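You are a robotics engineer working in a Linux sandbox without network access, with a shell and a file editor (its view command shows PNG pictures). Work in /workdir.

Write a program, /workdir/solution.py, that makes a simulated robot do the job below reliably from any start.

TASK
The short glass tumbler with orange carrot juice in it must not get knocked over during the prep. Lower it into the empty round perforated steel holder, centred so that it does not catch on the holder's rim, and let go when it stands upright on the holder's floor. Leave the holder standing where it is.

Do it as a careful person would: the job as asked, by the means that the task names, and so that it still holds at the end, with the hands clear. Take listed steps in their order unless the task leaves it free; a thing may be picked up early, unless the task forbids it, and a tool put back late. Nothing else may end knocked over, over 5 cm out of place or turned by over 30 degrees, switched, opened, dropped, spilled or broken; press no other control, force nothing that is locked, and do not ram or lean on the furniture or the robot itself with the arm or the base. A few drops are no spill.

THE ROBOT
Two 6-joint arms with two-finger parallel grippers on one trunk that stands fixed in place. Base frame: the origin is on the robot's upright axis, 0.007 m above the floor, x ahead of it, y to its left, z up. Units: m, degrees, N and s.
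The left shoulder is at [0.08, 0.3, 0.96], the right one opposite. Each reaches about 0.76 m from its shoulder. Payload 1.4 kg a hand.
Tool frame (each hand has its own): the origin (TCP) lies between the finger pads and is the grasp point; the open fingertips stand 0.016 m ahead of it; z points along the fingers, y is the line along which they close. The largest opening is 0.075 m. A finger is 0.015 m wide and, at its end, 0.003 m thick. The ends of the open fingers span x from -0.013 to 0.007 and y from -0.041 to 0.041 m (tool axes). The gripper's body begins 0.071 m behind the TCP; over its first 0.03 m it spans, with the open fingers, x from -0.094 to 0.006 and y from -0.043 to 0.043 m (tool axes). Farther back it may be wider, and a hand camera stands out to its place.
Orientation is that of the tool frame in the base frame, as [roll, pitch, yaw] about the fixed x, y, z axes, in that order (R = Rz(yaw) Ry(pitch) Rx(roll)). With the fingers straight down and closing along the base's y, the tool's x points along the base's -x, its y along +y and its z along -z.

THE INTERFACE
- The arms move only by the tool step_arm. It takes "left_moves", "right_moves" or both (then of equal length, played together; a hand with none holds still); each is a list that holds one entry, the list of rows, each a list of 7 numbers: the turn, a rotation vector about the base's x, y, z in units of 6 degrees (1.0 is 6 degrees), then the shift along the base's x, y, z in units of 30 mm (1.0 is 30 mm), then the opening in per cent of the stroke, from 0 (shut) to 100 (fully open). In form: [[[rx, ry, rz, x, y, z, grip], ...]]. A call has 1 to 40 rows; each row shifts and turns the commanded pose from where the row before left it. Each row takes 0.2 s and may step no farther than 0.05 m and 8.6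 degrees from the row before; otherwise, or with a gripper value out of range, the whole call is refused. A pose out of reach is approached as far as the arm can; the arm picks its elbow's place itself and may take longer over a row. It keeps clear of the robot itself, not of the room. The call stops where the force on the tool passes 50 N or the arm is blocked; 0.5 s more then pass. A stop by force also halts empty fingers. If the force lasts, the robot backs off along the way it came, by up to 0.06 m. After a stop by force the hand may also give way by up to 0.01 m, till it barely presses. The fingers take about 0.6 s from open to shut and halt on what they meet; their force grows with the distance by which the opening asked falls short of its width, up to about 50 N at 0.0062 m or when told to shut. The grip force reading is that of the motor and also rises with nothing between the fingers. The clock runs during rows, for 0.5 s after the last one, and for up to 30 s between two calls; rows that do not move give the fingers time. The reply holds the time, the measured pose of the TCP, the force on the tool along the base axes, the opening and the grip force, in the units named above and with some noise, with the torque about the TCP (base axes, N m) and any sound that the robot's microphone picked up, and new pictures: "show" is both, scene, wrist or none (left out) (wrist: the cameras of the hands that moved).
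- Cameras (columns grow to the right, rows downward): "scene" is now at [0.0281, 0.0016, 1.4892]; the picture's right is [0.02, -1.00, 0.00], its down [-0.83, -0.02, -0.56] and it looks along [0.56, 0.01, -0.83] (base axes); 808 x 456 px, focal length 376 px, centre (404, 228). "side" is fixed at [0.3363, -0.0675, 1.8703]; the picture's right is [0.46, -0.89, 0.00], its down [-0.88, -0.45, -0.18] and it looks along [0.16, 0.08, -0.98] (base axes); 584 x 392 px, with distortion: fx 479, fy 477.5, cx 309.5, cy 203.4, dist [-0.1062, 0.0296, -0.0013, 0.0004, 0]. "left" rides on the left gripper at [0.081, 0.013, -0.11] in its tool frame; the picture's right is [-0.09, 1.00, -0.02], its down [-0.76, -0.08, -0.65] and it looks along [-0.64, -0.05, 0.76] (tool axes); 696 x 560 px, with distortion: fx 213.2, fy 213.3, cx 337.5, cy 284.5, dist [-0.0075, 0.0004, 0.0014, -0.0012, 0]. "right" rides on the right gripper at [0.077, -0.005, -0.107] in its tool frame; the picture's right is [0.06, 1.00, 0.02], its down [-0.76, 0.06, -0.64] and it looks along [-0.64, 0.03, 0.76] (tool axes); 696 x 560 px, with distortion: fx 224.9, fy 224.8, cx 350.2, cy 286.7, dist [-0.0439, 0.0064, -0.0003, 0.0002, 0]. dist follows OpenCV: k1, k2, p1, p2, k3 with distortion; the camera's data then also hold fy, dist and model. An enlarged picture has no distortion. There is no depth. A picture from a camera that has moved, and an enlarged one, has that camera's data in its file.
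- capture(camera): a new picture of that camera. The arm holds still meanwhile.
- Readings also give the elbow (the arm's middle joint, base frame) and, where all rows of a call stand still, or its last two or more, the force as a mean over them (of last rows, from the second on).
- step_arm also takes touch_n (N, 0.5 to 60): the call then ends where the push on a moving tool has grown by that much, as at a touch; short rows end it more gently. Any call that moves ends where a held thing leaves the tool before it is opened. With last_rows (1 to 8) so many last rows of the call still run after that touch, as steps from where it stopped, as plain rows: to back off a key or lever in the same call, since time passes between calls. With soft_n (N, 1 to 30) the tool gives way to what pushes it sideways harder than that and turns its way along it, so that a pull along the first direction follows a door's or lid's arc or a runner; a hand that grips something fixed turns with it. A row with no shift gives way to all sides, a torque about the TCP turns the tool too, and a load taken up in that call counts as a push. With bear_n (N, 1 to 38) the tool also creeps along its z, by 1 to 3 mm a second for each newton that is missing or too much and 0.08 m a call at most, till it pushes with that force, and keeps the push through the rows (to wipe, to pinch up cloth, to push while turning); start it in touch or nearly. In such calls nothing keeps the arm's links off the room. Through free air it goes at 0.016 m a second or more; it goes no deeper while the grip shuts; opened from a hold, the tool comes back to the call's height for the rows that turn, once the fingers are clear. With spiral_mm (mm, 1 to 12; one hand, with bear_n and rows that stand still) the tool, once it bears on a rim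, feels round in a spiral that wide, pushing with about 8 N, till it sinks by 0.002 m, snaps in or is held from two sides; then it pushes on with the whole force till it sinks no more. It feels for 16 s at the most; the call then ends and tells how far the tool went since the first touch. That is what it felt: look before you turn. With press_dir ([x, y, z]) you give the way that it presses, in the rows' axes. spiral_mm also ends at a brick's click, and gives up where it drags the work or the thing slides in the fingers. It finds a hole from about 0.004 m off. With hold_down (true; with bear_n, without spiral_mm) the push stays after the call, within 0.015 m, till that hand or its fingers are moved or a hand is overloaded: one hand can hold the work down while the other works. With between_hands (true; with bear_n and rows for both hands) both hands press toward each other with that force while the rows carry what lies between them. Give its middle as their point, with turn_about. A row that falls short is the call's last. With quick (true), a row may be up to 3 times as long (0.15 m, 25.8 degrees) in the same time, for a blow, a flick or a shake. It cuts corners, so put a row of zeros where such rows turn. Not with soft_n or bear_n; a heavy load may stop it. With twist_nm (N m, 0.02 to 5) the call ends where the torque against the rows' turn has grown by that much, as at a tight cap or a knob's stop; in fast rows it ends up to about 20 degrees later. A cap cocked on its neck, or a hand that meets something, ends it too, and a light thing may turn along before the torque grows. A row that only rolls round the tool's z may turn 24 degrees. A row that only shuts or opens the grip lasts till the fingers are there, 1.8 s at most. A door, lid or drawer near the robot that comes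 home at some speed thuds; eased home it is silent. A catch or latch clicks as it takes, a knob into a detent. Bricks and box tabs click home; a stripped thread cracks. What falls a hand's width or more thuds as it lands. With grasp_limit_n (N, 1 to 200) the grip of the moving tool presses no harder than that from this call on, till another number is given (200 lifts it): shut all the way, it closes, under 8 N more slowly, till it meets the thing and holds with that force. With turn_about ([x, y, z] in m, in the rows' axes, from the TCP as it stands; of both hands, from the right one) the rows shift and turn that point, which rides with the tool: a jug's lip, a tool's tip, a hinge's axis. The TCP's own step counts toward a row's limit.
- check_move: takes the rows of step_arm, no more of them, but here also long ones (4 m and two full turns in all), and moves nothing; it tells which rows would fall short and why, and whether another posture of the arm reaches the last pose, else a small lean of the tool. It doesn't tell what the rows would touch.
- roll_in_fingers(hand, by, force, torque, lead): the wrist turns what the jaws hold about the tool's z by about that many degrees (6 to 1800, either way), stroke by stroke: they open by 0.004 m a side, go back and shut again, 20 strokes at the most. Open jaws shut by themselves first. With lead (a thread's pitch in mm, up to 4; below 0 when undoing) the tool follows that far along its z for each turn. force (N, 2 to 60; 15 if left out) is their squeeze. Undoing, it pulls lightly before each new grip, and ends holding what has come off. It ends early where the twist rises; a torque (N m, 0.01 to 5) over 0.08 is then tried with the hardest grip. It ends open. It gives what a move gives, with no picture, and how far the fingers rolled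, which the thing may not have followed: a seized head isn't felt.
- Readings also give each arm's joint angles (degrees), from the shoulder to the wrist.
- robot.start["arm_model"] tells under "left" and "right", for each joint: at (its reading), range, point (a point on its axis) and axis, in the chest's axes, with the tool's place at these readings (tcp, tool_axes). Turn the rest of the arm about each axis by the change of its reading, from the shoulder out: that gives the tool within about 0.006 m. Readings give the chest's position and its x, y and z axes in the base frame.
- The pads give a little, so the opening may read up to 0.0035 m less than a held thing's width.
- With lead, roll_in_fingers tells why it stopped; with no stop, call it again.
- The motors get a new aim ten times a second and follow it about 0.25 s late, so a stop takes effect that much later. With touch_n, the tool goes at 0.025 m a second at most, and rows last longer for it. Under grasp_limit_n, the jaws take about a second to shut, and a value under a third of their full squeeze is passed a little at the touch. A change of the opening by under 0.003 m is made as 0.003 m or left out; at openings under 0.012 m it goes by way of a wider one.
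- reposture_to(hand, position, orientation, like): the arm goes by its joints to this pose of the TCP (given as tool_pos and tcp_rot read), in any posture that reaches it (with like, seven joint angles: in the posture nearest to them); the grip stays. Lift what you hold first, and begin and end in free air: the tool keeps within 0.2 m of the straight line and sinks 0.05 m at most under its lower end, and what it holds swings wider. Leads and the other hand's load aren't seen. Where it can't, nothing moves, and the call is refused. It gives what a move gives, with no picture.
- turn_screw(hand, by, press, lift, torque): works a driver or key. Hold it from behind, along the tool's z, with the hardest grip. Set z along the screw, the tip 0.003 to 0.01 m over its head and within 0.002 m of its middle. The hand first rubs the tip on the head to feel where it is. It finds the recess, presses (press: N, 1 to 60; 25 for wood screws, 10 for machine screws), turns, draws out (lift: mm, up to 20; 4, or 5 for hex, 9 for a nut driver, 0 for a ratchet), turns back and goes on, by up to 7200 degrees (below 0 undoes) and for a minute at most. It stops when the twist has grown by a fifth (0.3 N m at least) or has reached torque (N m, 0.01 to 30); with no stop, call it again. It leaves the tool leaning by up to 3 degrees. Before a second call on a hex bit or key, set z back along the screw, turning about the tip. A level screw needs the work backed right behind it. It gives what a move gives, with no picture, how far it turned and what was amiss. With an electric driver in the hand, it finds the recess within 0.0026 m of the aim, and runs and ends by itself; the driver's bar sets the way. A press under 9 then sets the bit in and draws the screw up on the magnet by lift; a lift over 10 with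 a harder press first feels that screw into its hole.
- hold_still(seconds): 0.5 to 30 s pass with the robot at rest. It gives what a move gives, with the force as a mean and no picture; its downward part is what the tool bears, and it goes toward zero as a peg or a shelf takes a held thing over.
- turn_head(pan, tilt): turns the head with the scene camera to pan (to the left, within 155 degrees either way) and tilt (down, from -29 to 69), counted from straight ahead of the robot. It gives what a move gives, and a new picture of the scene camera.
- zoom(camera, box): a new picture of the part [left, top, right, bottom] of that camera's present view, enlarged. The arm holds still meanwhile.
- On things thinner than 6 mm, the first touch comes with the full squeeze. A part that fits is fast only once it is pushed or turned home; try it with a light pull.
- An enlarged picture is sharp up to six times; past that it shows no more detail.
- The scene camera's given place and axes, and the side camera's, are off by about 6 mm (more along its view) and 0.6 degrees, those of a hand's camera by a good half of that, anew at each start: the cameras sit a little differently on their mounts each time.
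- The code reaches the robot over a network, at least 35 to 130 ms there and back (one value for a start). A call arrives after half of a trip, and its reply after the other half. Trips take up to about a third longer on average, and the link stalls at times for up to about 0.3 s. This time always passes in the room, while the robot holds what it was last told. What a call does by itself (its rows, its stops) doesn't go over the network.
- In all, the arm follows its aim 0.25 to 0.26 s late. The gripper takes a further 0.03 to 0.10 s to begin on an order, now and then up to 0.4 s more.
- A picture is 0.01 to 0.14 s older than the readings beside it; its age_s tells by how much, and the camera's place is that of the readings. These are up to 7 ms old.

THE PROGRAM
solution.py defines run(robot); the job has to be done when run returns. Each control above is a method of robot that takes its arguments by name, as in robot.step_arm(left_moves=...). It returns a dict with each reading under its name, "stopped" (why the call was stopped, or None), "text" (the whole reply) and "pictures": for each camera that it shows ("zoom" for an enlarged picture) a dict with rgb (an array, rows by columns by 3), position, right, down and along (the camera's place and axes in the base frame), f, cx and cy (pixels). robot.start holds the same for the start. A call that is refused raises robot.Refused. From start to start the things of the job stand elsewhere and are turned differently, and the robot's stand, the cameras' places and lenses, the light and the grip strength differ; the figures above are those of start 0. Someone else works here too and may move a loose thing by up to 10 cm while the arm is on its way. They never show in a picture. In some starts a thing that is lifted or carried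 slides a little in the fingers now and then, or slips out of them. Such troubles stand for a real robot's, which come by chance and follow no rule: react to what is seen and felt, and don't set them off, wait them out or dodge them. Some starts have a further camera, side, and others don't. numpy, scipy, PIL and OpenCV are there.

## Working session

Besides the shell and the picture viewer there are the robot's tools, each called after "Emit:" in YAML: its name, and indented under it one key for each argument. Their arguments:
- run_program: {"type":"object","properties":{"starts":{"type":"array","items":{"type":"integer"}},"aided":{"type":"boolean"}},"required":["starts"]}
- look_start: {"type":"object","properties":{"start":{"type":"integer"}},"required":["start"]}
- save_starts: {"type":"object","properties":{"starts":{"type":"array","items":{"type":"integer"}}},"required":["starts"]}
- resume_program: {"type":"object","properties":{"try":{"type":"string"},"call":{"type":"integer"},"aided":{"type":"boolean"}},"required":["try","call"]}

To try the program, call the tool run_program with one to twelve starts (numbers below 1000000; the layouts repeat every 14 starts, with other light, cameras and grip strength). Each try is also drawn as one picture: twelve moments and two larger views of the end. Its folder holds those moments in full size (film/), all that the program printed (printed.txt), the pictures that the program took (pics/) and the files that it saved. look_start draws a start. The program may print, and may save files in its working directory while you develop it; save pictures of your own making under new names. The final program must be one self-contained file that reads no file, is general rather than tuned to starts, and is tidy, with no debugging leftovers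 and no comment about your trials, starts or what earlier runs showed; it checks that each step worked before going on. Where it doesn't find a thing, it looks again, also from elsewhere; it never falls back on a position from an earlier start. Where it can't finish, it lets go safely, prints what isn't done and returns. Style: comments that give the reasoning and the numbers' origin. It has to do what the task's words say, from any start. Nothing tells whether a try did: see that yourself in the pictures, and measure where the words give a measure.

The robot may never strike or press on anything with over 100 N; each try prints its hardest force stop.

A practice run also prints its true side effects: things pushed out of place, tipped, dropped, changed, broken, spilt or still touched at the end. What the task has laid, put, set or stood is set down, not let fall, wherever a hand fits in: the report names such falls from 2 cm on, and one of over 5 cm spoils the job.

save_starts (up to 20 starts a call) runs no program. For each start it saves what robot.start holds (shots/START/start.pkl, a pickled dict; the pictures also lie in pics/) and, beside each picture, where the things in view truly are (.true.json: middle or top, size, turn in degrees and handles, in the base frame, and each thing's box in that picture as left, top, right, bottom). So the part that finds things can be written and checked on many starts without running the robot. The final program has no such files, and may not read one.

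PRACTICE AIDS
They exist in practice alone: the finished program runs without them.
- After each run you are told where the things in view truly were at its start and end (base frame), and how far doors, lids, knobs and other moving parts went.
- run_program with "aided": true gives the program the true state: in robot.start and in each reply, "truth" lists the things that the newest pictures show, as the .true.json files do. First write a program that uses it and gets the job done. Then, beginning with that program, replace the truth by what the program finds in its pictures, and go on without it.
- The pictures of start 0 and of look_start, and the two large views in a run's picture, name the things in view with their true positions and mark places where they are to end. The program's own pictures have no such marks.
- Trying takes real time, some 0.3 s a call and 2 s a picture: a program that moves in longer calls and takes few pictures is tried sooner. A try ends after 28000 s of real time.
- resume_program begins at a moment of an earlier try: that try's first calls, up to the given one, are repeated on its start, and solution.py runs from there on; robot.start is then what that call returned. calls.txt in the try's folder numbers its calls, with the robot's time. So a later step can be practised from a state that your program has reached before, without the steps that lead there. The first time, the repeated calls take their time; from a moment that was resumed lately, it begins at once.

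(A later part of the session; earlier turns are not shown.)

```bash
cd /workdir && sed -n '/## take/,$p' runs/011_start3/log.txt | cut -c1-190 | sed 's/_sight_both//; s/ g \[.*//' ; echo; head -50 runs/011_start9/log.txt | tail -44| sed 's/ g \[.*//'; python dev/sv2.py runs/011_start3 runs/011_start9
```

```text
## take shift [-5.1 -5.7  8.6] skew [ 0.2 -2.3] depth 15.5 lat -37.2 est g-h [ -63.7 -154.9   15.1] tilt 2.3   | T g-h [ -64. -155.   13.] tilt 3
mv l L [ 465   29 1094] tilt 38 miss [ 0.9  1.1 -1. ] w 5.0
mv l L [ 458   34 1147] tilt 43 miss [-1.4  1.8  5.9] w 5.0
mv l L [ 458   34 1147] tilt 43 miss [ 2.4 -1.9 -6.1] w 4.6
mv l L [ 458   34 1147] tilt 43 miss [-0.9  1.9  1. ] w 4.6
mv l L [ 475   87 1148] tilt 42 miss [-0.6 -0.8 -2.4] w 4.5
mv l L [ 493  138 1148] tilt 42 miss [-0.6  1.7  2.4] w 4.5
mv l L [ 509  189 1147] tilt 42 miss [ 0.9 -0.5  0.3] w 4.5
  f010_holder S sc 0.72 seen 0.79 d [-0.6  0.2  0.5] da [-0.3  0.3]
  f011_sight_held_glass W sc 0.67 seen 1.00 d [ 1.7 -0.6 -7.7] da [ 1.1 -1.2]
  f012_glass S sc 0.73 seen 1.00 d [-3.4 -1.9 -0.1] da [ 0.8 -1.4]
  f013_holder W sc 0.81 seen 0.73 d [ 3.3 -1.9  2.4] da [-1.3  1.5]
## sight_both shift [-6.1 -7.2  7.5] skew [ 1.8 -1.1] depth 8.2 lat -37.1 est g-h [ -3.7   0.4 113.2] tilt 2.5 True  | T g-h [ -3.   1. 114.] tilt 2
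mv l L [ 514  188 1136] tilt 39 miss [ 0.2 -1.1 -1.4] w 4.5
  f014_holder S sc 0.73 seen 0.79 d [-0.7 -0.2  0.6] da [-0.2  0.3]
  f015_sight_held_glass W sc 0.67 seen 1.00 d [ 0.2 -0.2  0.7] da [ 0.1 -0.3]
  f016_glass S sc 0.73 seen 1.00 d [-3.3 -0.4  2.5] da [-0.7  0.5]
  f017_holder W sc 0.83 seen 0.75 d [-0.1 -0.6  0.5] da [-0.  -0.1]
## sight_both shift [-6.3 -6.8  7.3] skew [ 1.8 -1.3] depth 9.1 lat -37.3 est g-h [  0.3  -0.5 102.9] tilt 0.4 True  | T g-h [  1.   0. 104.] tilt 0
mv l L [ 514  188 1104] tilt 39 miss [-0.4  0.3 -2.5] w 4.6
  f018_holder S sc 0.84 seen 0.79 d [-0.1 -0.1  0.3] da [-0.5  0.2]
  f019_sight_held_glass W sc 0.67 seen 0.93 d [-0.2 -0.2 -0.1] da [-0.3 -0.4]
  f020_glass S sc 0.76 seen 0.91 d [-1.2  0.2  1.2] da [-0.1  0.5]
  f021_holder W sc 0.90 seen 0.74 d [-0.1 -0.8  0.1] da [-0.4 -0.1]
## sight_both shift [-5.8 -6.2  6.9] skew [ 1.7 -1.2] depth 9.3 lat -37.5 est g-h [-0.4  0.8 70.2] tilt 0.2 True  | T g-h [ 0.  1. 71.] tilt 1
mv l L [ 514  187 1079] tilt 39 miss [-1.  -1.1  0.7] w 4.6
  f022_holder S sc 0.88 seen 0.79 d [-0.5 -0.5  0.7] da [-0.3 -0.1]
  f023_sight_held_glass W sc 0.59 seen 0.71 d [-0.2  0.1 -0.6] da [0.2 0.1]
  f024_glass S sc 0.80 seen 0.73 d [-0.9  1.3  2. ] da [-0.3 -0. ]
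  f025_holder W sc 0.94 seen 0.74 d [-0.3 -2.2 -0.4] da [-0.4 -0.2]
## sight_both shift [-5.2 -4.3  7.3] skew [ 1.7 -1.1] depth 8.6 lat -37.4 est g-h [-0.9 -0.9 48.6] tilt 0.5 True  | T g-h [ 0. -1. 49.] tilt 1
mv l L [ 515  185 1057] tilt 40 miss [0.5 0.6 0.2] w 4.6
  f026_holder S sc 0.89 seen 0.82 d [-0.2  0.   0.1] da [-0.4 -0.1]
  f027_sight_held_glass W sc 0.59 seen 0.51 d [ 0.1 -0.1 -0.9] da [ 1.9 -1.1]
  f028_glass S sc 0.85 seen 0.56 d [-1.4 -0.3  1.5] da [-0.7 -0.1]
  f029_holder W sc 0.96 seen 0.74 d [ 0.5 -0.8  0. ] da [-0.  0.]
## sight_both shift [-5.3 -4.   7.2] skew [ 1.7 -1.2] depth 8.6 lat -37.4 est g-h [ 0.7 -2.3 26.3] tilt 0.3 True  | T g-h [ 2. -3. 27.] tilt 1
mv l L [ 515  185 1041] tilt 40 miss [-0.2 -0.6  0.1] w 4.6
  f030_holder S sc 0.94 seen 0.88 d [ 0.1  0.2 -0.1] da [-0.5  0. ]
  f031_sight_held_glass W sc 0.60 seen 0.45 d [ 0.6 -0.3 -0.8] da [ 1.8 -0.8]
  f032_glass S sc 0.99 seen 0.48 d [-0.2  0.2  1.1] da [-0.5 -0.2]
  f033_holder W sc 0.70 seen 1.00 d [ 0.5 -0.9 -0.2] da [-0.3  0. ]
## sight_both shift [-5.1 -3.5  7.3] skew [ 1.7 -1.1] depth 8.6 lat -37.4 est g-h [-0.  -3.2 10. ] tilt 0.1 True  | T g-h [ 1. -3. 11.] tilt 1
mv l L [ 515  185 1031] tilt 40 miss [-0.2  1.2 -1.3] w 4.6
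  f034_holder S sc 0.90 seen 0.84 d [-0.1 -0.3  0.1] da [-0.6 -0.1]
  f035_sight_held_glass W sc 0.59 seen 0.28 d [ 6.1 -6.1 -2.2] da [-2.   0.6]
  f036_glass S sc 0.98 seen 0.48 d [-0.4 -1.7  0.1] da [-0.8 -0. ]
  f037_holder W sc 0.67 seen 1.00 d [ 1.7  1.2 -0.5] da [ 0.1 -0.1]
## sight_both shift [-6.2 -5.1  7.6] skew [ 1.6 -1.2] depth 8.6 lat -37.4 est g-h [-0.7 -3.3 -0.9] tilt 0.1 True  | T g-h [ 1. -3.  0.] tilt 1
mv l T [ 515  185 1025] tilt 40 miss [ 0.8 -0.6  2.6] w 4.6
mv l T [ 515  185 1025] tilt 40 miss [0.3 0.6 0.8] w 4.6
mv l T [ 515  185 1022] tilt 40 miss [-0.1  0.1  4.2] w 4.6
## stand shift [-6.2 -5.1  7.6] skew [ 1.6 -1.2] depth 8.6 lat -37.4 est g-h [ 0.4 -3.  -5.1] tilt 0.4   | T g-h [ 2. -4. -2.] tilt 1
mv l T [ 515  185 1026] tilt 40 miss [-0.2 -0.5  0. ] w 4.5
mv l T [ 514  183 1026] tilt 40 miss [ 0.2 -1.1  0.8] w 12.5
mv l - [ 514  182 1052] tilt 40 miss [ 0.5  0.5 -1.2] w 12.5
mv l - [ 514  182 1097] tilt 40 miss [-0.2 -0.7 -0.1] w 12.5
## let_go shift [-6.2 -5.1  7.6] skew [ 1.6 -1.2]   | T g-h [ 3. -5. -3.] tilt 0
mv l - [ 325  231 1146] tilt 40 miss [-0.5 -0.5  4.2] w 12.5
mv l - [ 297  437 1146] tilt 40 miss [ 0.4  0.4 -3.7] w 12.5
  f038_glass_in_holder_holder S sc 0.98 seen 1.00 d [ 0.1  0.2 -0.1] da [-0.5 -0. ]
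  f039_glass_in_holder_glass S sc 1.12 seen 0.47 d [ 1.2 -5.2  1.6] da [-0.2 -0.4]
## glass_in_holder  True  | T g-h [ 3. -5. -3.] tilt 0

mv r - [ 334 -303 1146] tilt 40 miss [-0.7  0.4  0.2] w 75.0
mv r - [ 298 -437 1146] tilt 40 miss [ 1.  -1.5 -2.7] w 75.0
  f003_find_holder S sc 0.45 seen 1.00 d [ 29.1   0.8 -19.9] da [1.8 2.3]
  f004_find_holder S sc 0.74 seen 1.00 d [ 4.9  0.4 -4.3] da [-0.4 -0.7]
  f005_find_glass S sc 0.83 seen 1.00 d [ 8.8 -4.5 -4.9] da [ 0.2 -0.9]
## plan left [582.  240.  996.7] glass [ 620.8 -103.5  996.1] holder [ 604.9  111.4 1010.7]   | T g-h [  19. -216.   -7.] tilt 0
mv l - [ 283  140 1146] tilt 40 miss [-2.3  2.4  4.3] w 30.2
mv l - [ 424   62 1118] tilt 32 miss [-0.5 -1.9 -2.9] w 30.2
mv l - [ 570  -19 1086] tilt 54 miss [-0.9  0.3  2.6] w 30.2
  f006_sight_glass_glass W sc 0.71 seen 1.00 d [ 7.4 -0.1  3.4] da [-0.2 -1.1]
## sight_glass shift [-7.1  1.8 -4.9] skew [-1.1  0.2]   | T g-h [  19. -216.   -7.] tilt 0
mv l - [ 635  -67 1043] tilt 68 miss [ 0.7 -2.  -1.8] w 30.2
  f007_sight_glass_glass W sc 0.56 seen 0.72 d [ 0.3 -0.2  0.6] da [-1.5  0.5]
## sight_glass shift [-6.5  1.6 -5.5] skew [-0.6  1.5]   | T g-h [  19. -216.   -7.] tilt 0
mv l - [ 635  -67 1023] tilt 66 miss [ 0.6  1.5 -4.7] w 30.2
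mv l - [ 635  -67 1023] tilt 66 miss [0.3 0.  5.3] w 30.2
mv l - [ 635  -67 1023] tilt 66 miss [0.8 0.1 0.9] w 30.2
  f008_sight_glass_glass W sc 0.43 seen 0.82 d [ 4.  -3.4 -0.1] da [ 4.1 -4.7]
## sight_glass shift [-11.1   5.6  -7.1] skew [-3.7 -1.2]   | T g-h [  19. -216.   -7.] tilt 0
mv l - [635 -67 998] tilt 68 miss [-0.7 -0.2  0. ] w 30.2
  f009_sight_glass_glass W sc 0.55 seen 1.00 d [-4.3  4.3 -1.5] da [-1.7  2.9]
## sight_glass shift [-7.1  1.9 -5. ] skew [-1.9 -0.2]   | T g-h [  19. -216.   -7.] tilt 0
mv l - [635 -67 998] tilt 66 miss [ 0.3 -0.1 -4.2] w 30.2
mv l - [635 -67 998] tilt 66 miss [-0.3 -0.6  1.4] w 30.2
  f010_sight_glass_glass W sc 0.57 seen 1.00 d [-0.6  4.5 -0.2] da [-1.5  2.8]
## sight_glass shift [-6.9 -1.7 -4.2] skew [-0.4  0.6]   | T g-h [  16. -214.   -7.] tilt 0
mv l - [634 -66 998] tilt 66 miss [-0.3 -1.2 -1.6] w 30.2
mv l - [634 -66 998] tilt 66 miss [-0.9 -0.4 -2.1] w 30.2
mv l - [634 -66 998] tilt 66 miss [-0.7 -0.1 -2.5] w 30.2
  f011_sight_glass_glass W sc 0.58 seen 1.00 d [-1.7  2.2  0.4] da [-0.1 -0.4]
## sight_glass shift [-5.5 -3.8 -4.7] skew [-0.7  0.7]   | T g-h [  15. -212.   -7.] tilt 0
mv l L [ 634  -66 1023] tilt 66 miss [ 8.4 -5.5 42. ] w 5.7
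mv l L [ 634  -66 1023] tilt 66 miss [ 1.1 -3.  31.7] w 5.7
mv l L [ 634  -66 1023] tilt 66 miss [ 5.2 -1.1 23.1] w 5.7
mv l L [ 642  -69 1038] tilt 68 miss [ 3.6 -2.6 10.8] w 5.7
mv l L [ 642  -69 1038] tilt 68 miss [ 2.6 -1.5  1.9] w 5.8
mv l L [ 634  -66 1039] tilt 66 miss [ 4.8 -2.7 -3.6] w 5.8
mv l L [ 634  -66 1039] tilt 66 miss [ 2.9 -2.  16.8] w 5.8
mv l L [ 634  -66 1039] tilt 66 miss [0.9 0.4 5.4] w 5.8
mv l L [ 634  -66 1013] tilt 66 miss [ 1.3 -0.8 -5.5] w 5.8
  f012_sight_held_glass W sc 0.59 seen 1.00 d [-5.6  7.2  1.7] da [-2.   2.3]
  f013_stand_on_worktop_glass S sc 0.81 seen 0.81 d [-2.   4.3 -2.2] da [ 1.  -1.1]
mv l L [ 638  -72 1003] tilt 64 miss [ 3.9 -1.8 11. ] w 5.8
mv l L [ 638  -72 1003] tilt 64 miss [ 2.  -0.3  1. ] w 5.8
011_start3 l - 11 lag [-0.57  0.37  0.23  0.35  0.06  0.10] b [-0.55  0.02 -0.23  0.07  0.06  0.02] err [ 1.33  0.77  0.99]
011_start3 l L 14 lag [ 0.06  0.42 -0.01  0.00  0.21  0.58] b [-0.00  4.36  8.72 36.15 32.31 30.01] err [ 0.78  1.01  1.70]
011_start9 l - 66 lag [ 0.16  0.68  0.24  0.19  0.19  0.15] b [-0.05 -0.22  0.53 -0.32 -0.01 -0.04] err [ 0.79  1.15  3.33]
011_start9 l L 41 lag [  0.17  27.06 196.31  26.03   0.16  -0.00] b [  -0.00  -21.49 -404.37   23.59   15.10   18.22] err [  3.75   2.27  12.13]
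```

```bash
cd /workdir && ls && wc -l src/*.py dev/log.py && cat src/a_vision.py src/b_search.py
```

```text
__pycache__
build.sh
dev
ls_starts.py
my
pics
runs
shots
solution.py
src
start0
  224 src/a_vision.py
   80 src/b_search.py
  261 src/c_arm.py
  346 src/d_job.py
   47 dev/log.py
  958 total
"""Lower the tumbler of carrot juice into the perforated steel holder.

The tumbler (0.08 m) is wider than the hand opens (0.075 m) and ends up below the holder's rim,
so it is pinched by its wall, one finger inside, just under its own rim.  The arm's readings are
off by millimetres and degrees, so every fine move is steered by outlines fitted to the pictures.
"""
from collections import namedtuple

import cv2
import numpy as np
from scipy import ndimage as ndi
from scipy.spatial.transform import Rotation as Rot

UP = np.array([0.0, 0.0, 1.0])

# Measures of the two things (m).  A thing's place is always the centre of its rim.
GLASS_R = 0.0385     # to the middle of the wall at the rim
GLASS_H = 0.091      # from the underside to the middle of the rounded rim
HOLDER_R = 0.0544    # to the middle of the rim
HOLDER_H = 0.105
FLOOR = 0.003        # thickness of the holder's floor
WORKTOP = 0.91       # usual worktop height: the search begins there, the fits tell the real one


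class Trouble(Exception):
    """A step did not work; the text says what was seen or felt."""


# ---------------------------------------------------------------- geometry

def unit(v):
    return v / np.linalg.norm(v, axis=-1, keepdims=True)


def flat(v):
    return v * [1.0, 1.0, 0.0]


def turn(rotvec):
    return Rot.from_rotvec(rotvec).as_matrix()


def righting(axis):
    """The least rotation that stands this axis upright."""
    return Rot.align_vectors([UP], [axis])[0].as_matrix()


def project(cam, points):
    """Pixels of points; of the lens distortion only the radial part is large enough to matter."""
    v = points - cam["position"]
    depth = np.maximum(v @ cam["along"], 1e-3)
    x, y = v @ cam["right"] / depth, v @ cam["down"] / depth
    k1, k2 = cam.get("dist", (0, 0))[:2]
    r2 = np.minimum(x * x + y * y, 4)
    scale = cam["f"] * (1 + k1 * r2 + k2 * r2 * r2)
    return np.stack([scale * x + cam["cx"] - 0.5, scale * y + cam["cy"] - 0.5], -1)


def sample(cam, points):
    """The picture's colours at a 2-D array of points, and which of them lie in the picture."""
    uv = project(cam, points).astype(np.float32)
    colours = cv2.remap(cam["rgb"].astype(np.float32), uv, None, cv2.INTER_LINEAR,
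                        borderMode=cv2.BORDER_REPLICATE)
    return colours, ((uv > 1) & (uv < np.array(cam["rgb"].shape[1::-1]) - 2)).all(-1)


Tube = namedtuple("Tube", "top axis radius length")


def behind(eye, points, tube):
    """Which points are hidden from the eye by the wall of this tube."""
    start, ray = eye - tube.top, points - eye
    s = start - (start @ tube.axis) * tube.axis
    r = ray - np.outer(ray @ tube.axis, tube.axis)
    a, b = (r * r).sum(1), r @ s
    disc = b * b - a * (s @ s - tube.radius ** 2)
    k = (-b + np.sqrt(np.maximum(disc, 0)) * [[-1], [1]]) / a
    depth = -(start @ tube.axis + k * (ray @ tube.axis))
    return (disc > 0) & ((k > 0) & (k < 1) & (depth > 0) & (depth < tube.length)).any(0)


# ---------------------------------------------------------------- outlines
# An outline is a list of (points, outward normals, kind of edge), about one point a millimetre.

def facing(eye, top, axis):
    """Two directions across the axis: toward the eye, and sideways."""
    near = unit(eye - top - axis * ((eye - top) @ axis))
    return near, np.cross(axis, near)


def arc(eye, top, axis, radius, depth, half_angle, count):
    near, side = facing(eye, top, axis)
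    angle = np.radians(half_angle) * ((np.arange(count)[:, None] + 0.5) * 2 / count - 1)
    out = near * np.cos(angle) + side * np.sin(angle)
    points = top - axis * depth + radius * out
    return points, unit(np.cross(points - eye, np.cross(axis, out)))


def flanks(eye, top, axis, radii, depths, count):
    """The left and right silhouette of a cone between two depths under the rim."""
    near, side = facing(eye, top, axis)
    radius = np.tile(np.linspace(*radii, count), 2)[:, None]
    depth = np.tile(np.linspace(*depths, count), 2)[:, None]
    cos = np.minimum(radius / ((eye - top) @ near), 0.99)
    out = near * cos + side * np.sqrt(1 - cos ** 2) * np.repeat([1, -1], count)[:, None]
    return top - axis * depth + radius * out, out


def glass_outline(eye, top, axis):
    """The dark rim, the tapering wall, the juice's level surface, its floor and the underside."""
    return [(*arc(eye, top, axis, GLASS_R, 0, 180, 240), "glass rim"),
            (*flanks(eye, top, axis, (0.0391, 0.0346), (0.005, 0.083), 64), "plain"),
            (*arc(eye, top - 0.0553 * axis, UP, 0.0360, 0, 55, 68), "plain"),
            (*arc(eye, top, axis, 0.0346, 0.0783, 65, 80), "plain"),
            (*arc(eye, top, axis, 0.0338, 0.0902, 70, 80), "plain")]


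def holder_outline(eye, top, axis):
    return [(*arc(eye, top, axis, HOLDER_R, 0, 180, 320), "steel rim"),
            (*flanks(eye, top, axis, (0.055, 0.055), (0.005, 0.1), 64), "plain")]


# A finger as the hand camera sees it: thickness and width by the distance from its tip (m).
TIP = np.array([0.006, 0.0, 0.016])   # tool frame: the tips' corner on the camera's side
FINGER_ALONG = (0.0, 0.012, 0.024, 0.030, 0.060)
FINGER_THICK = (0.0025, 0.0047, 0.0067, 0.0083, 0.0211)
FINGER_WIDE = (0.009, 0.0207, 0.029, 0.0323, 0.0527)


def finger_outline(eye, tcp, rot, opening):
    """Of each open finger, the near edge of its back and the far edge of its gripping face."""
    s = np.linspace(0.001, FINGER_ALONG[-1], 60)
    thick, wide = np.interp(s, FINGER_ALONG, FINGER_THICK), np.interp(s, FINGER_ALONG, FINGER_WIDE)
    parts = []
    for sign in (1, -1):
        for x, y in ((0 * s, thick), (-wide, 0 * s)):
            points = tcp + (TIP + np.c_[x, sign * (opening / 2 + y), -s]) @ rot.T
            normals = unit(np.cross(points - eye, np.gradient(points, axis=0)))
            parts.append((points, normals, "plain"))
    return parts


# ---------------------------------------------------------------- fitting

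PITCH = 0.0002   # spacing of the samples across an edge (m)
PAD = 12         # samples beyond the window that the filters need
RUN = 4          # points averaged along an edge, against grain and the worktop's speckle

Fit = namedtuple("Fit", "top axis score seen points normals")


def edge_strength(colours, kind):
    """How well (0 to 1) each place on strips across an outline looks like this kind of edge."""
    def runs(values):
        return values.reshape(-1, RUN, *values.shape[1:]).mean(1)

    # Logarithms make brightness and colour cast drop out of differences.
    log = ndi.gaussian_filter1d(np.log(colours + 12), 1.5, axis=1)
    tone = log @ np.float32([[1 / 3, 2, 1.2], [1 / 3, -2, 0], [1 / 3, 0, -1.2]])
    # A true edge changes across the outline but not along it; speckle and clutter do both.
    across = np.linalg.norm(np.gradient(runs(tone), axis=1), axis=2)
    along = np.linalg.norm(np.diff(tone.reshape(-1, RUN, *tone.shape[1:]), axis=1), axis=3).mean(1)
    edge = across ** 2 / (across ** 2 + (0.5 * along + 0.02) ** 2)
    if kind == "plain":
        return edge
    # A rim is two edges 2 mm apart, with a darker (glass) or greyer (steel) band between them.
    band = runs(log[..., 0] if kind == "glass rim" else 2 * tone[..., 1])
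    band = ndi.gaussian_filter1d(band, 2.5, axis=1)
    dip = np.maximum(np.minimum(np.roll(band, 10, 1), np.roll(band, -10, 1)) - band + 0.03, 0)
    return 0.75 * (np.sqrt(np.roll(edge, 5, 1) * np.roll(edge, -5, 1)) + dip / (dip + 0.15))


def best_shift(strength, shifts):
    """The five pose changes, in units of their spread, that put an outline on the strongest edges.

    shifts tells by how many samples each change moves each strip.  There are false edges all
    about, so this is a random search that narrows on blurred strips, not a descent.
    """
    rng = np.random.default_rng(0)
    half = strength.shape[1] // 2
    tries, spread = rng.normal(size=(6000, 5)) * 0.8, 0.8
    for level in range(9):
        blur = 0.06 * half * spread
        soft = ndi.maximum_filter1d(strength, 1 + 2 * int(blur), axis=1)
        soft = ndi.gaussian_filter1d(soft, max(0.7, blur), axis=1)
        soft[:, [0, -1]] = strength.mean()   # outside the window: what any place scores
        index = np.clip(np.rint(tries @ shifts.T).astype(int) + half, 0, 2 * half)
        score = soft[np.arange(len(soft)), index].mean(1) - 0.002 * (tries ** 2).sum(1)
        best = tries[np.argsort(-score)[:max(5, 80 >> level)]]
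        spread *= 0.6
        near = best[rng.integers(len(best), size=2000)] + rng.normal(size=(2000, 5)) * spread * 0.35
        tries = np.vstack([best, near])
    return best.mean(0), score.max()


def fit(cam, outline, top, axis, window, tilt=0.08, screens=()):
    """Fit an outline within about window (m) and tilt (rad) of a guess; screens are Tubes."""
    eye = cam["position"]
    while True:
        half = int(window / PITCH)
        offsets = np.arange(-half - PAD, half + PAD + 1)[:, None] * PITCH
        parts = outline(eye, top, axis)
        strength, shown = [], []
        for points, normals, kind in parts:
            colours, inside = sample(cam, points[:, None] + normals[:, None] * offsets)
            strength.append(edge_strength(colours, kind)[:, PAD:-PAD])
            shown.append(inside[:, half + PAD].reshape(-1, RUN).all(1))
        points, normals = (np.vstack([part[i] for part in parts]).reshape(-1, RUN, 3).mean(1)
                           for i in (0, 1))
        shown = np.concatenate(shown)
        for tube in screens:
            shown &= ~behind(eye, points, tube)
        points, normals = points[shown], normals[shown]
        if shown.mean() < 0.15:
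            return Fit(top, axis, 0.0, shown.mean(), points, normals)
        across = np.array(facing(eye, top, axis))
        spread = 0.6 * np.array([window] * 3 + [min(tilt, window / 0.08)] * 2)
        shifts = np.c_[normals, np.cross(points - top, normals) @ across.T] * spread / PITCH
        change, score = best_shift(np.vstack(strength)[shown], shifts)
        change *= spread
        top, axis = top + change[:3], turn(change[3:] @ across) @ axis
        if window < 0.002:
            return Fit(top, axis, score, shown.mean(), points, normals)
        window = max(0.45 * window, 0.0015)


# ---------------------------------------------------------------- searching the worktop

CELL = 0.003     # of maps over the part of the worktop that an arm can reach (m)
MAP = np.stack(np.meshgrid(np.arange(0.27, 0.86, CELL), np.arange(-0.6, 0.6, CELL), [0.0],
                           indexing="ij"), -1)[:, :, 0]


def ring_mean(values, inner, outer):
    n = int(outer / CELL)
    radius = np.hypot(*np.mgrid[-n:n + 1, -n:n + 1]) * CELL
    ring = ((radius >= inner) & (radius <= outer)).astype(np.float32)
    return cv2.filter2D(values, -1, ring / ring.sum())


def roundness(layers, radius):
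    """For each cell, how well (up to 1) the layers' edges follow a circle round it."""
    slopes = [[ndi.gaussian_filter(layer, 0.8, order=order) for order in ((1, 0), (0, 1))]
              for layer in layers]
    total = 0
    for angle in np.arange(32) * np.pi / 16:
        c, s = np.cos(angle), np.sin(angle)
        radial = sum(abs(c * gx + s * gy) for gx, gy in slopes)
        along = sum(abs(c * gy - s * gx) for gx, gy in slopes)
        follows = ndi.maximum_filter((radial - along) / (radial + along + 0.05), 2)
        total += ndi.shift(follows, -radius / CELL * np.array([c, s]), order=0) / 32
    return total


def peaks(score, height, count=5):
    top = np.argwhere((score == ndi.maximum_filter(score, 21)) & (score > 0))
    top = sorted(map(tuple, top), key=lambda cell: -score[cell])
    return [MAP[cell] + height * UP for cell in top[:count]]


def orangeness(colours):
    """High for orange, nought for red, yellow and grey."""
    return np.maximum(-np.diff(colours, axis=-1).max(-1), 0)


def glass_guesses(cam):
    """Places with a bright, warm disc (the juice's top, which may burn out to yellow) over an
    orange side, the best first.  The juice stands from 0.012 to 0.04 m above the worktop."""
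    colours, inside = sample(cam, MAP + (WORKTOP + 0.04) * UP)
    warm = np.clip(3 * (colours[..., 0] - colours[..., 2]), 0, colours[..., 0]) / 200
    disc = ring_mean(warm, 0, 0.027) - ring_mean(warm, 0.04, 0.055)
    wall = MAP + 0.035 * unit(flat(cam["position"] - MAP)) + (WORKTOP + 0.026) * UP
    side = ring_mean(orangeness(sample(cam, wall)[0]), 0, 0.012) / 200
    score = roundness([warm], 0.032) + np.minimum(disc, 0.3) + np.minimum(side, 0.25)
    return peaks(score * inside, WORKTOP + GLASS_H)


def holder_guesses(cam):
    """Places with a circle of the rim's size that is greyer inside than out, the best first."""
    colours, inside = sample(cam, MAP + (WORKTOP + HOLDER_H) * UP)
    log = np.log(colours + 12)
    tint = log.max(-1) - log.min(-1)
    grey = ring_mean(tint, 0.06, 0.07) - ring_mean(tint, 0, 0.048)
    score = roundness([log.mean(-1), 2 * tint], HOLDER_R) + np.minimum(grey, 0.2)
    return peaks(score * inside, WORKTOP + HOLDER_H)


def near_wall(cam, found, radius, depths):
    """The near third of a thing's wall, unrolled: a row for each depth, a column a degree."""
    rows = [arc(cam["position"], found.top, found.axis, radius, d, 60, 120)[0] for d in depths]
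    return sample(cam, np.array(rows))[0]


def has_juice(cam, found):
    """Juice, seen through the lower half of the wall, is far redder than blue."""
    colours = near_wall(cam, found, 0.035, np.arange(0.03, 0.078, 0.002))
    return np.percentile(colours[..., 0] - colours[..., 2], 75) > 70


def is_perforated(cam, found):
    """The holes repeat every 15 degrees round the wall, which tells the holder from any cup."""
    wall = near_wall(cam, found, HOLDER_R, np.arange(0.015, 0.095, 0.001)).mean(-1)
    wall -= ndi.uniform_filter1d(wall, 15, axis=1)
    return np.corrcoef(wall[:, 15:].ravel(), wall[:, :-15].ravel())[0, 1] > 0.4
```

```bash
cd /workdir && cat src/c_arm.py
```

```text
def zoom_on(robot, name, view, tubes, margin):
    """An enlarged picture of these tubes, by the camera whose present data are in view."""
    uv = np.vstack([project(view, arc(view["position"], t.top, t.axis, t.radius + margin, depth,
                                      180, 16)[0])
                    for t in tubes for depth in (-margin, t.length + margin)])
    size = np.array(view["rgb"].shape[1::-1])
    low = np.clip(uv.min(0), 0, size - 60)
    high = np.clip(uv.max(0), low + 60, size)
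    return robot.zoom(camera=name, box=[int(v) for v in (*low, *high)])["pictures"]["zoom"]


def glass_tube(top, axis=UP):
    return Tube(top, axis, GLASS_R + 0.002, GLASS_H)


def holder_tube(top):
    return Tube(top + 0.002 * UP, UP, HOLDER_R + 0.001, HOLDER_H + 0.002)


# ---------------------------------------------------------------- the arms

# Friction leaves each joint, from the shoulder out, this far short of its command.
LAG = np.radians([0.16, 0.56, 0.24, 0.22, 0.22, 0.24])
# The full glass bends each joint by this much for each metre of lever.
GIVE = np.radians([0.0, 5.5, 4.5, 42.0, 38.0, 38.0])
FREE, CARRY, FINE = 0.18, 0.08, 0.03   # top speeds (m/s): empty, with the juice, near a rim


def hand_rot(tilt):
    """Fingers closing along y, leaning from straight down toward +x by tilt degrees."""
    return Rot.from_euler("y", 180 - tilt, degrees=True).as_matrix()


class Arm:
    """One arm: its kinematics, a servo for its soft joints, and where its hand truly is.

    The true pose, in the scene camera's frame, is the reading plus `shift`, turned by `skew`.
    Both are kept by a Kalman filter (`doubt` is its covariance) that the cameras feed.
    """

    def __init__(self, robot, name):
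        self.robot, self.name = robot, name
        self.outward = 1 if name == "left" else -1
        start = robot.start
        model, chest = start["arm_model"][name], np.array(start["chest position"])
        self.used = np.linalg.norm(model["axis"], axis=1) > 0.5
        self.zero = np.radians(model["at"])[self.used]
        self.axes = unit(np.array(model["axis"])[self.used])
        self.pivots = np.array(model["point"])[self.used] + chest
        self.tool = chest + model["tcp"], Rot.from_matrix(np.array(model["tool_axes"]).T).as_matrix()
        self.base = flat(self.pivots[0])
        pos, rot, _, pivots = self.forward(np.radians([0, 0, 90, 0, 90, 0]))
        self.wrist = rot.T @ (pivots[3] - pos)   # the first wrist joint, in the tool frame

        self.read(start)
        self.sent, self.grip = (self.pos, self.rot), 100.0
        self.lead, self.bias = np.zeros(6), np.zeros(6)
        self.shift, self.skew = np.zeros(3), np.eye(3)
        self.doubt = np.zeros((5, 5))
        self.add_doubt(0.02, 4)
        self.held = None   # the glass's rim centre and axis in the tool frame
        self.loaded = False
        self.lens = self.to_tool(start["pictures"][name])
        self.mount = None  # how far the hand camera sits from its given place

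    # -- kinematics

    def forward(self, q):
        rot, shift, axes, pivots = np.eye(3), np.zeros(3), [], []
        for axis, pivot, angle in zip(self.axes, self.pivots, q - self.zero):
            axes.append(rot @ axis)
            pivots.append(rot @ pivot + shift)
            rot = rot @ turn(axis * angle)
            shift = pivots[-1] - rot @ pivot
        return rot @ self.tool[0] + shift, rot @ self.tool[1], np.array(axes), np.array(pivots)

    def inverse(self, pos, rot, q):
        for _ in range(60):
            p, r, axes, pivots = self.forward(q)
            miss = np.r_[pos - p, Rot.from_matrix(rot @ r.T).as_rotvec()]
            if np.linalg.norm(miss) < 1e-5:
                return q
            step = np.linalg.lstsq(np.c_[np.cross(axes, p - pivots), axes].T, miss, rcond=None)[0]
            q = q + step * min(1, 0.15 / abs(step).max())
        raise Trouble(f"the {self.name} arm does not reach")

    def reaches(self, pos, rot):
        """Whether a pose in the arm's own plane leaves elbow and wrist room for corrections."""
        wrist = pos - self.shift + self.skew.T @ rot @ self.wrist
        out = np.linalg.norm(flat(wrist) - self.base) - np.linalg.norm(flat(self.pivots[1]) - self.base)
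        up = wrist[2] - self.pivots[1, 2]
        upper, fore = np.linalg.norm(np.diff(self.pivots[1:4], axis=0), axis=1)
        span = np.hypot(out, up)
        if span > upper + fore - 0.005:   # the elbow stays bent by 16 degrees
            return False
        slope = np.arctan2(up, out) - np.arccos((span ** 2 + fore ** 2 - upper ** 2) / (2 * span * fore))
        return np.degrees(slope - np.arcsin((self.skew.T @ rot)[2, 2])) < 96   # its stop is at 102

    def pose_for(self, anchor, place, upright):
        """The pose that brings a point of the tool to a place, and how far (degrees) it leans.

        upright is the wanted orientation for a place straight ahead.  It is swung into the arm's
        plane and, as the arm is short for this worktop, leant outward as far as reach demands.
        """
        way = flat(place) - self.base
        heading = np.arctan2(way[1], way[0]) - np.arcsin((upright @ anchor)[1] / np.linalg.norm(way))
        for lean in np.arange(0, 75, 0.5):
            rot = Rot.from_euler("yz", [-np.radians(lean), heading]).as_matrix() @ upright
            if self.reaches(place - rot @ anchor, rot):
                break
        return place - rot @ anchor, rot, lean

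    def least_tilt(self, place):
        return 15 + self.pose_for(TIP, place, hand_rot(15))[2]

    # -- moving

    def read(self, reply):
        self.pos = np.array(reply[self.name + "_tool_pos"])
        self.rot = Rot.from_euler("xyz", reply[self.name + "_tcp_rot"], degrees=True).as_matrix()
        self.q = self.inverse(self.pos, self.rot,
                              np.radians(reply[self.name + "_joint angles"])[self.used])
        self.opening = reply[self.name + "_grip_width"]

    def pose(self):
        return self.pos + self.shift, self.skew @ self.rot

    def point(self, anchor):
        pos, rot = self.pose()
        return pos + rot @ anchor

    def send(self, poses):
        rows, (pos, rot) = [], self.sent
        for p, r in poses:
            spin = np.degrees(Rot.from_matrix(r @ rot.T).as_rotvec())
            rows.append([*map(float, spin / 6), *map(float, (p - pos) / 0.03), self.grip])
            pos, rot = p, r
        reply = self.robot.step_arm(**{self.name + "_moves": [rows]})
        self.sent = pos, rot
        self.read(reply)
        if reply["stopped"] or "out of reach" in reply["text"]:
            self.sent, self.lead = (self.pos, self.rot), np.zeros(6)
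            raise Trouble(reply["stopped"] or f"the {self.name} arm fell short")

    def set_opening(self, width):
        self.grip = float(width / 0.075 * 100)
        self.send([self.sent] * 3)

    def against_load(self, q):
        """How far the joints' commands must lead to bear the glass."""
        if not self.loaded:
            return np.zeros(6)
        pos, rot, axes, pivots = self.forward(q)
        middle = pos + rot @ (self.held[0] - 0.06 * self.held[1])
        return GIVE * (axes * np.cross(middle - pivots, UP)).sum(1)

    def move(self, pos, rot, speed, touching=False):
        """Go to a true pose, easing in and out so that the juice does not slosh.

        The way is straight in the joints, so that friction acts on each in one known sense and
        can be added to its command.  What is still missed in free air goes into the next command.
        """
        begin, goal = self.q, self.inverse(pos - self.shift, self.skew.T @ rot, self.q)
        sense = np.clip((goal - begin) / 0.002, -1, 1)
        distance = np.linalg.norm(pos - self.pose()[0])
        angle = max(Rot.from_matrix(rot @ self.pose()[1].T).magnitude(), abs(goal - begin).max() / 2)
        length = max(distance, 0.4 * angle)   # which keeps a row under its 0.05 m and 8.6 degrees
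        count = int(np.clip(np.ceil(length * np.pi / 2 / (0.2 * speed)), 4, 40))
        poses = []
        for row in range(1, count + 1):
            q = begin + (goal - begin) * (1 - np.cos(np.pi * row / count)) / 2
            lead = self.bias + LAG * sense + self.against_load(q)
            poses.append(self.forward(q + self.lead + (lead - self.lead) * min(1, row / 3))[:2])
        self.lead = lead
        self.add_doubt(0.0005 + 0.1 * distance, 0.2 + 10 * distance)
        self.send(poses)
        if not touching:
            self.bias = np.clip(self.bias + 0.7 * (goal - self.q), -0.06, 0.06)

    def bring(self, anchor, place, upright, speed, within=0.02):
        """Bring a point of the tool to a place, by stretches short enough to be straight."""
        origin = self.point(anchor)
        stretches = int(np.ceil(np.linalg.norm(place - origin) / (0.07 if self.held else 0.2)))
        for k in range(1, stretches):
            self.move(*self.pose_for(anchor, origin + (place - origin) * k / stretches, upright)[:2], speed)
        for _ in range(3):
            self.move(*self.pose_for(anchor, place, upright)[:2], speed)
            miss = np.linalg.norm(self.point(anchor) - place)
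            if miss < within:
                return
        if miss > within + 0.006:
            raise Trouble(f"the {self.name} hand is held up {miss * 1000:.0f} mm short")

    def draw_in(self, heading):
        """Draw the hand in, clear of the worktop, and swing it to a heading (rad) there."""
        pos, rot = self.pose()
        if pos[2] < WORKTOP + 0.07:   # it hangs before the worktop's edge: straight up first
            self.move(np.array([pos[0] - 0.02, pos[1], WORKTOP + 0.1]), rot, FREE)
        way = pos - self.base
        for angle in (np.arctan2(way[1], way[0]), heading):
            place = self.base + [0.28 * np.cos(angle), 0.28 * np.sin(angle), WORKTOP + 0.22]
            pos, rot, _ = self.pose_for(TIP, place, hand_rot(40))
            if np.linalg.norm(pos - self.pose()[0]) > 0.03:
                self.move(pos, rot, FREE)

    def park(self):
        self.draw_in(self.outward * np.radians(30))

    # -- seeing

    def to_tool(self, cam):
        moved = {key: self.rot.T @ cam[key] for key in ("right", "down", "along")}
        return {**cam, **moved, "position": self.rot.T @ (cam["position"] - self.pos)}

    def from_tool(self, cam):
        moved = {key: self.pose()[1] @ cam[key] for key in ("right", "down", "along")}
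        return {**cam, **moved, "position": self.point(cam["position"] + self.mount)}

    def calibrate(self):
        """The camera's given place is up to 0.01 m off: set it by the fingers that it shows."""
        cam = self.lens
        for heading in (0.0, -0.5, None):
            found = fit(cam, lambda eye, tcp, _: finger_outline(eye, tcp, np.eye(3), self.opening),
                        np.zeros(3), UP, 0.016, tilt=0)
            if found.score > GOOD:
                self.mount = -found.top
                return
            if heading is not None:   # try before another background
                self.draw_in(self.outward * heading)
                cam = self.to_tool(self.robot.capture(camera=self.name)["pictures"][self.name])
        self.mount = np.zeros(3)

    def look(self, tubes, margin):
        cam = zoom_on(self.robot, self.name, self.from_tool(self.lens), tubes, margin)
        return self.from_tool(self.to_tool(cam))

    def body(self):
        """The gripper's body, as something that hides things from the scene camera."""
        return Tube(self.point(np.array([-0.044, 0, -0.05])), self.pose()[1][:, 2], 0.055, 0.2)

    def glass(self):
        return glass_tube(self.point(self.held[0]), self.pose()[1] @ self.held[1])

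    def add_doubt(self, metres, degrees):
        self.doubt += np.diag([metres ** 2] * 3 + [np.radians(degrees) ** 2] * 2)

    def correct(self, found, believed, actual):
        """Kalman update: something that moves with the hand is not as believed but as actual.

        Only shifts across the edges that were seen count, so a far or partial view corrects only
        what it can tell.  An outline's edges err together, like ten independent ones of 0.5 mm.
        """
        spin = np.cross(believed.axis, actual.axis)
        gaps = actual.top - believed.top + np.cross(spin, found.points - found.top)
        rows = np.c_[found.normals, np.cross(found.points - self.pose()[0], found.normals)[:, :2]]
        weight = 10 * found.seen / len(rows) / 0.0005 ** 2
        self.doubt = np.linalg.inv(np.linalg.inv(self.doubt) + weight * rows.T @ rows)
        change = weight * self.doubt @ rows.T @ (gaps * found.normals).sum(1)
        self.shift, self.skew = self.shift + change[:3], turn([*change[3:], 0]) @ self.skew
```

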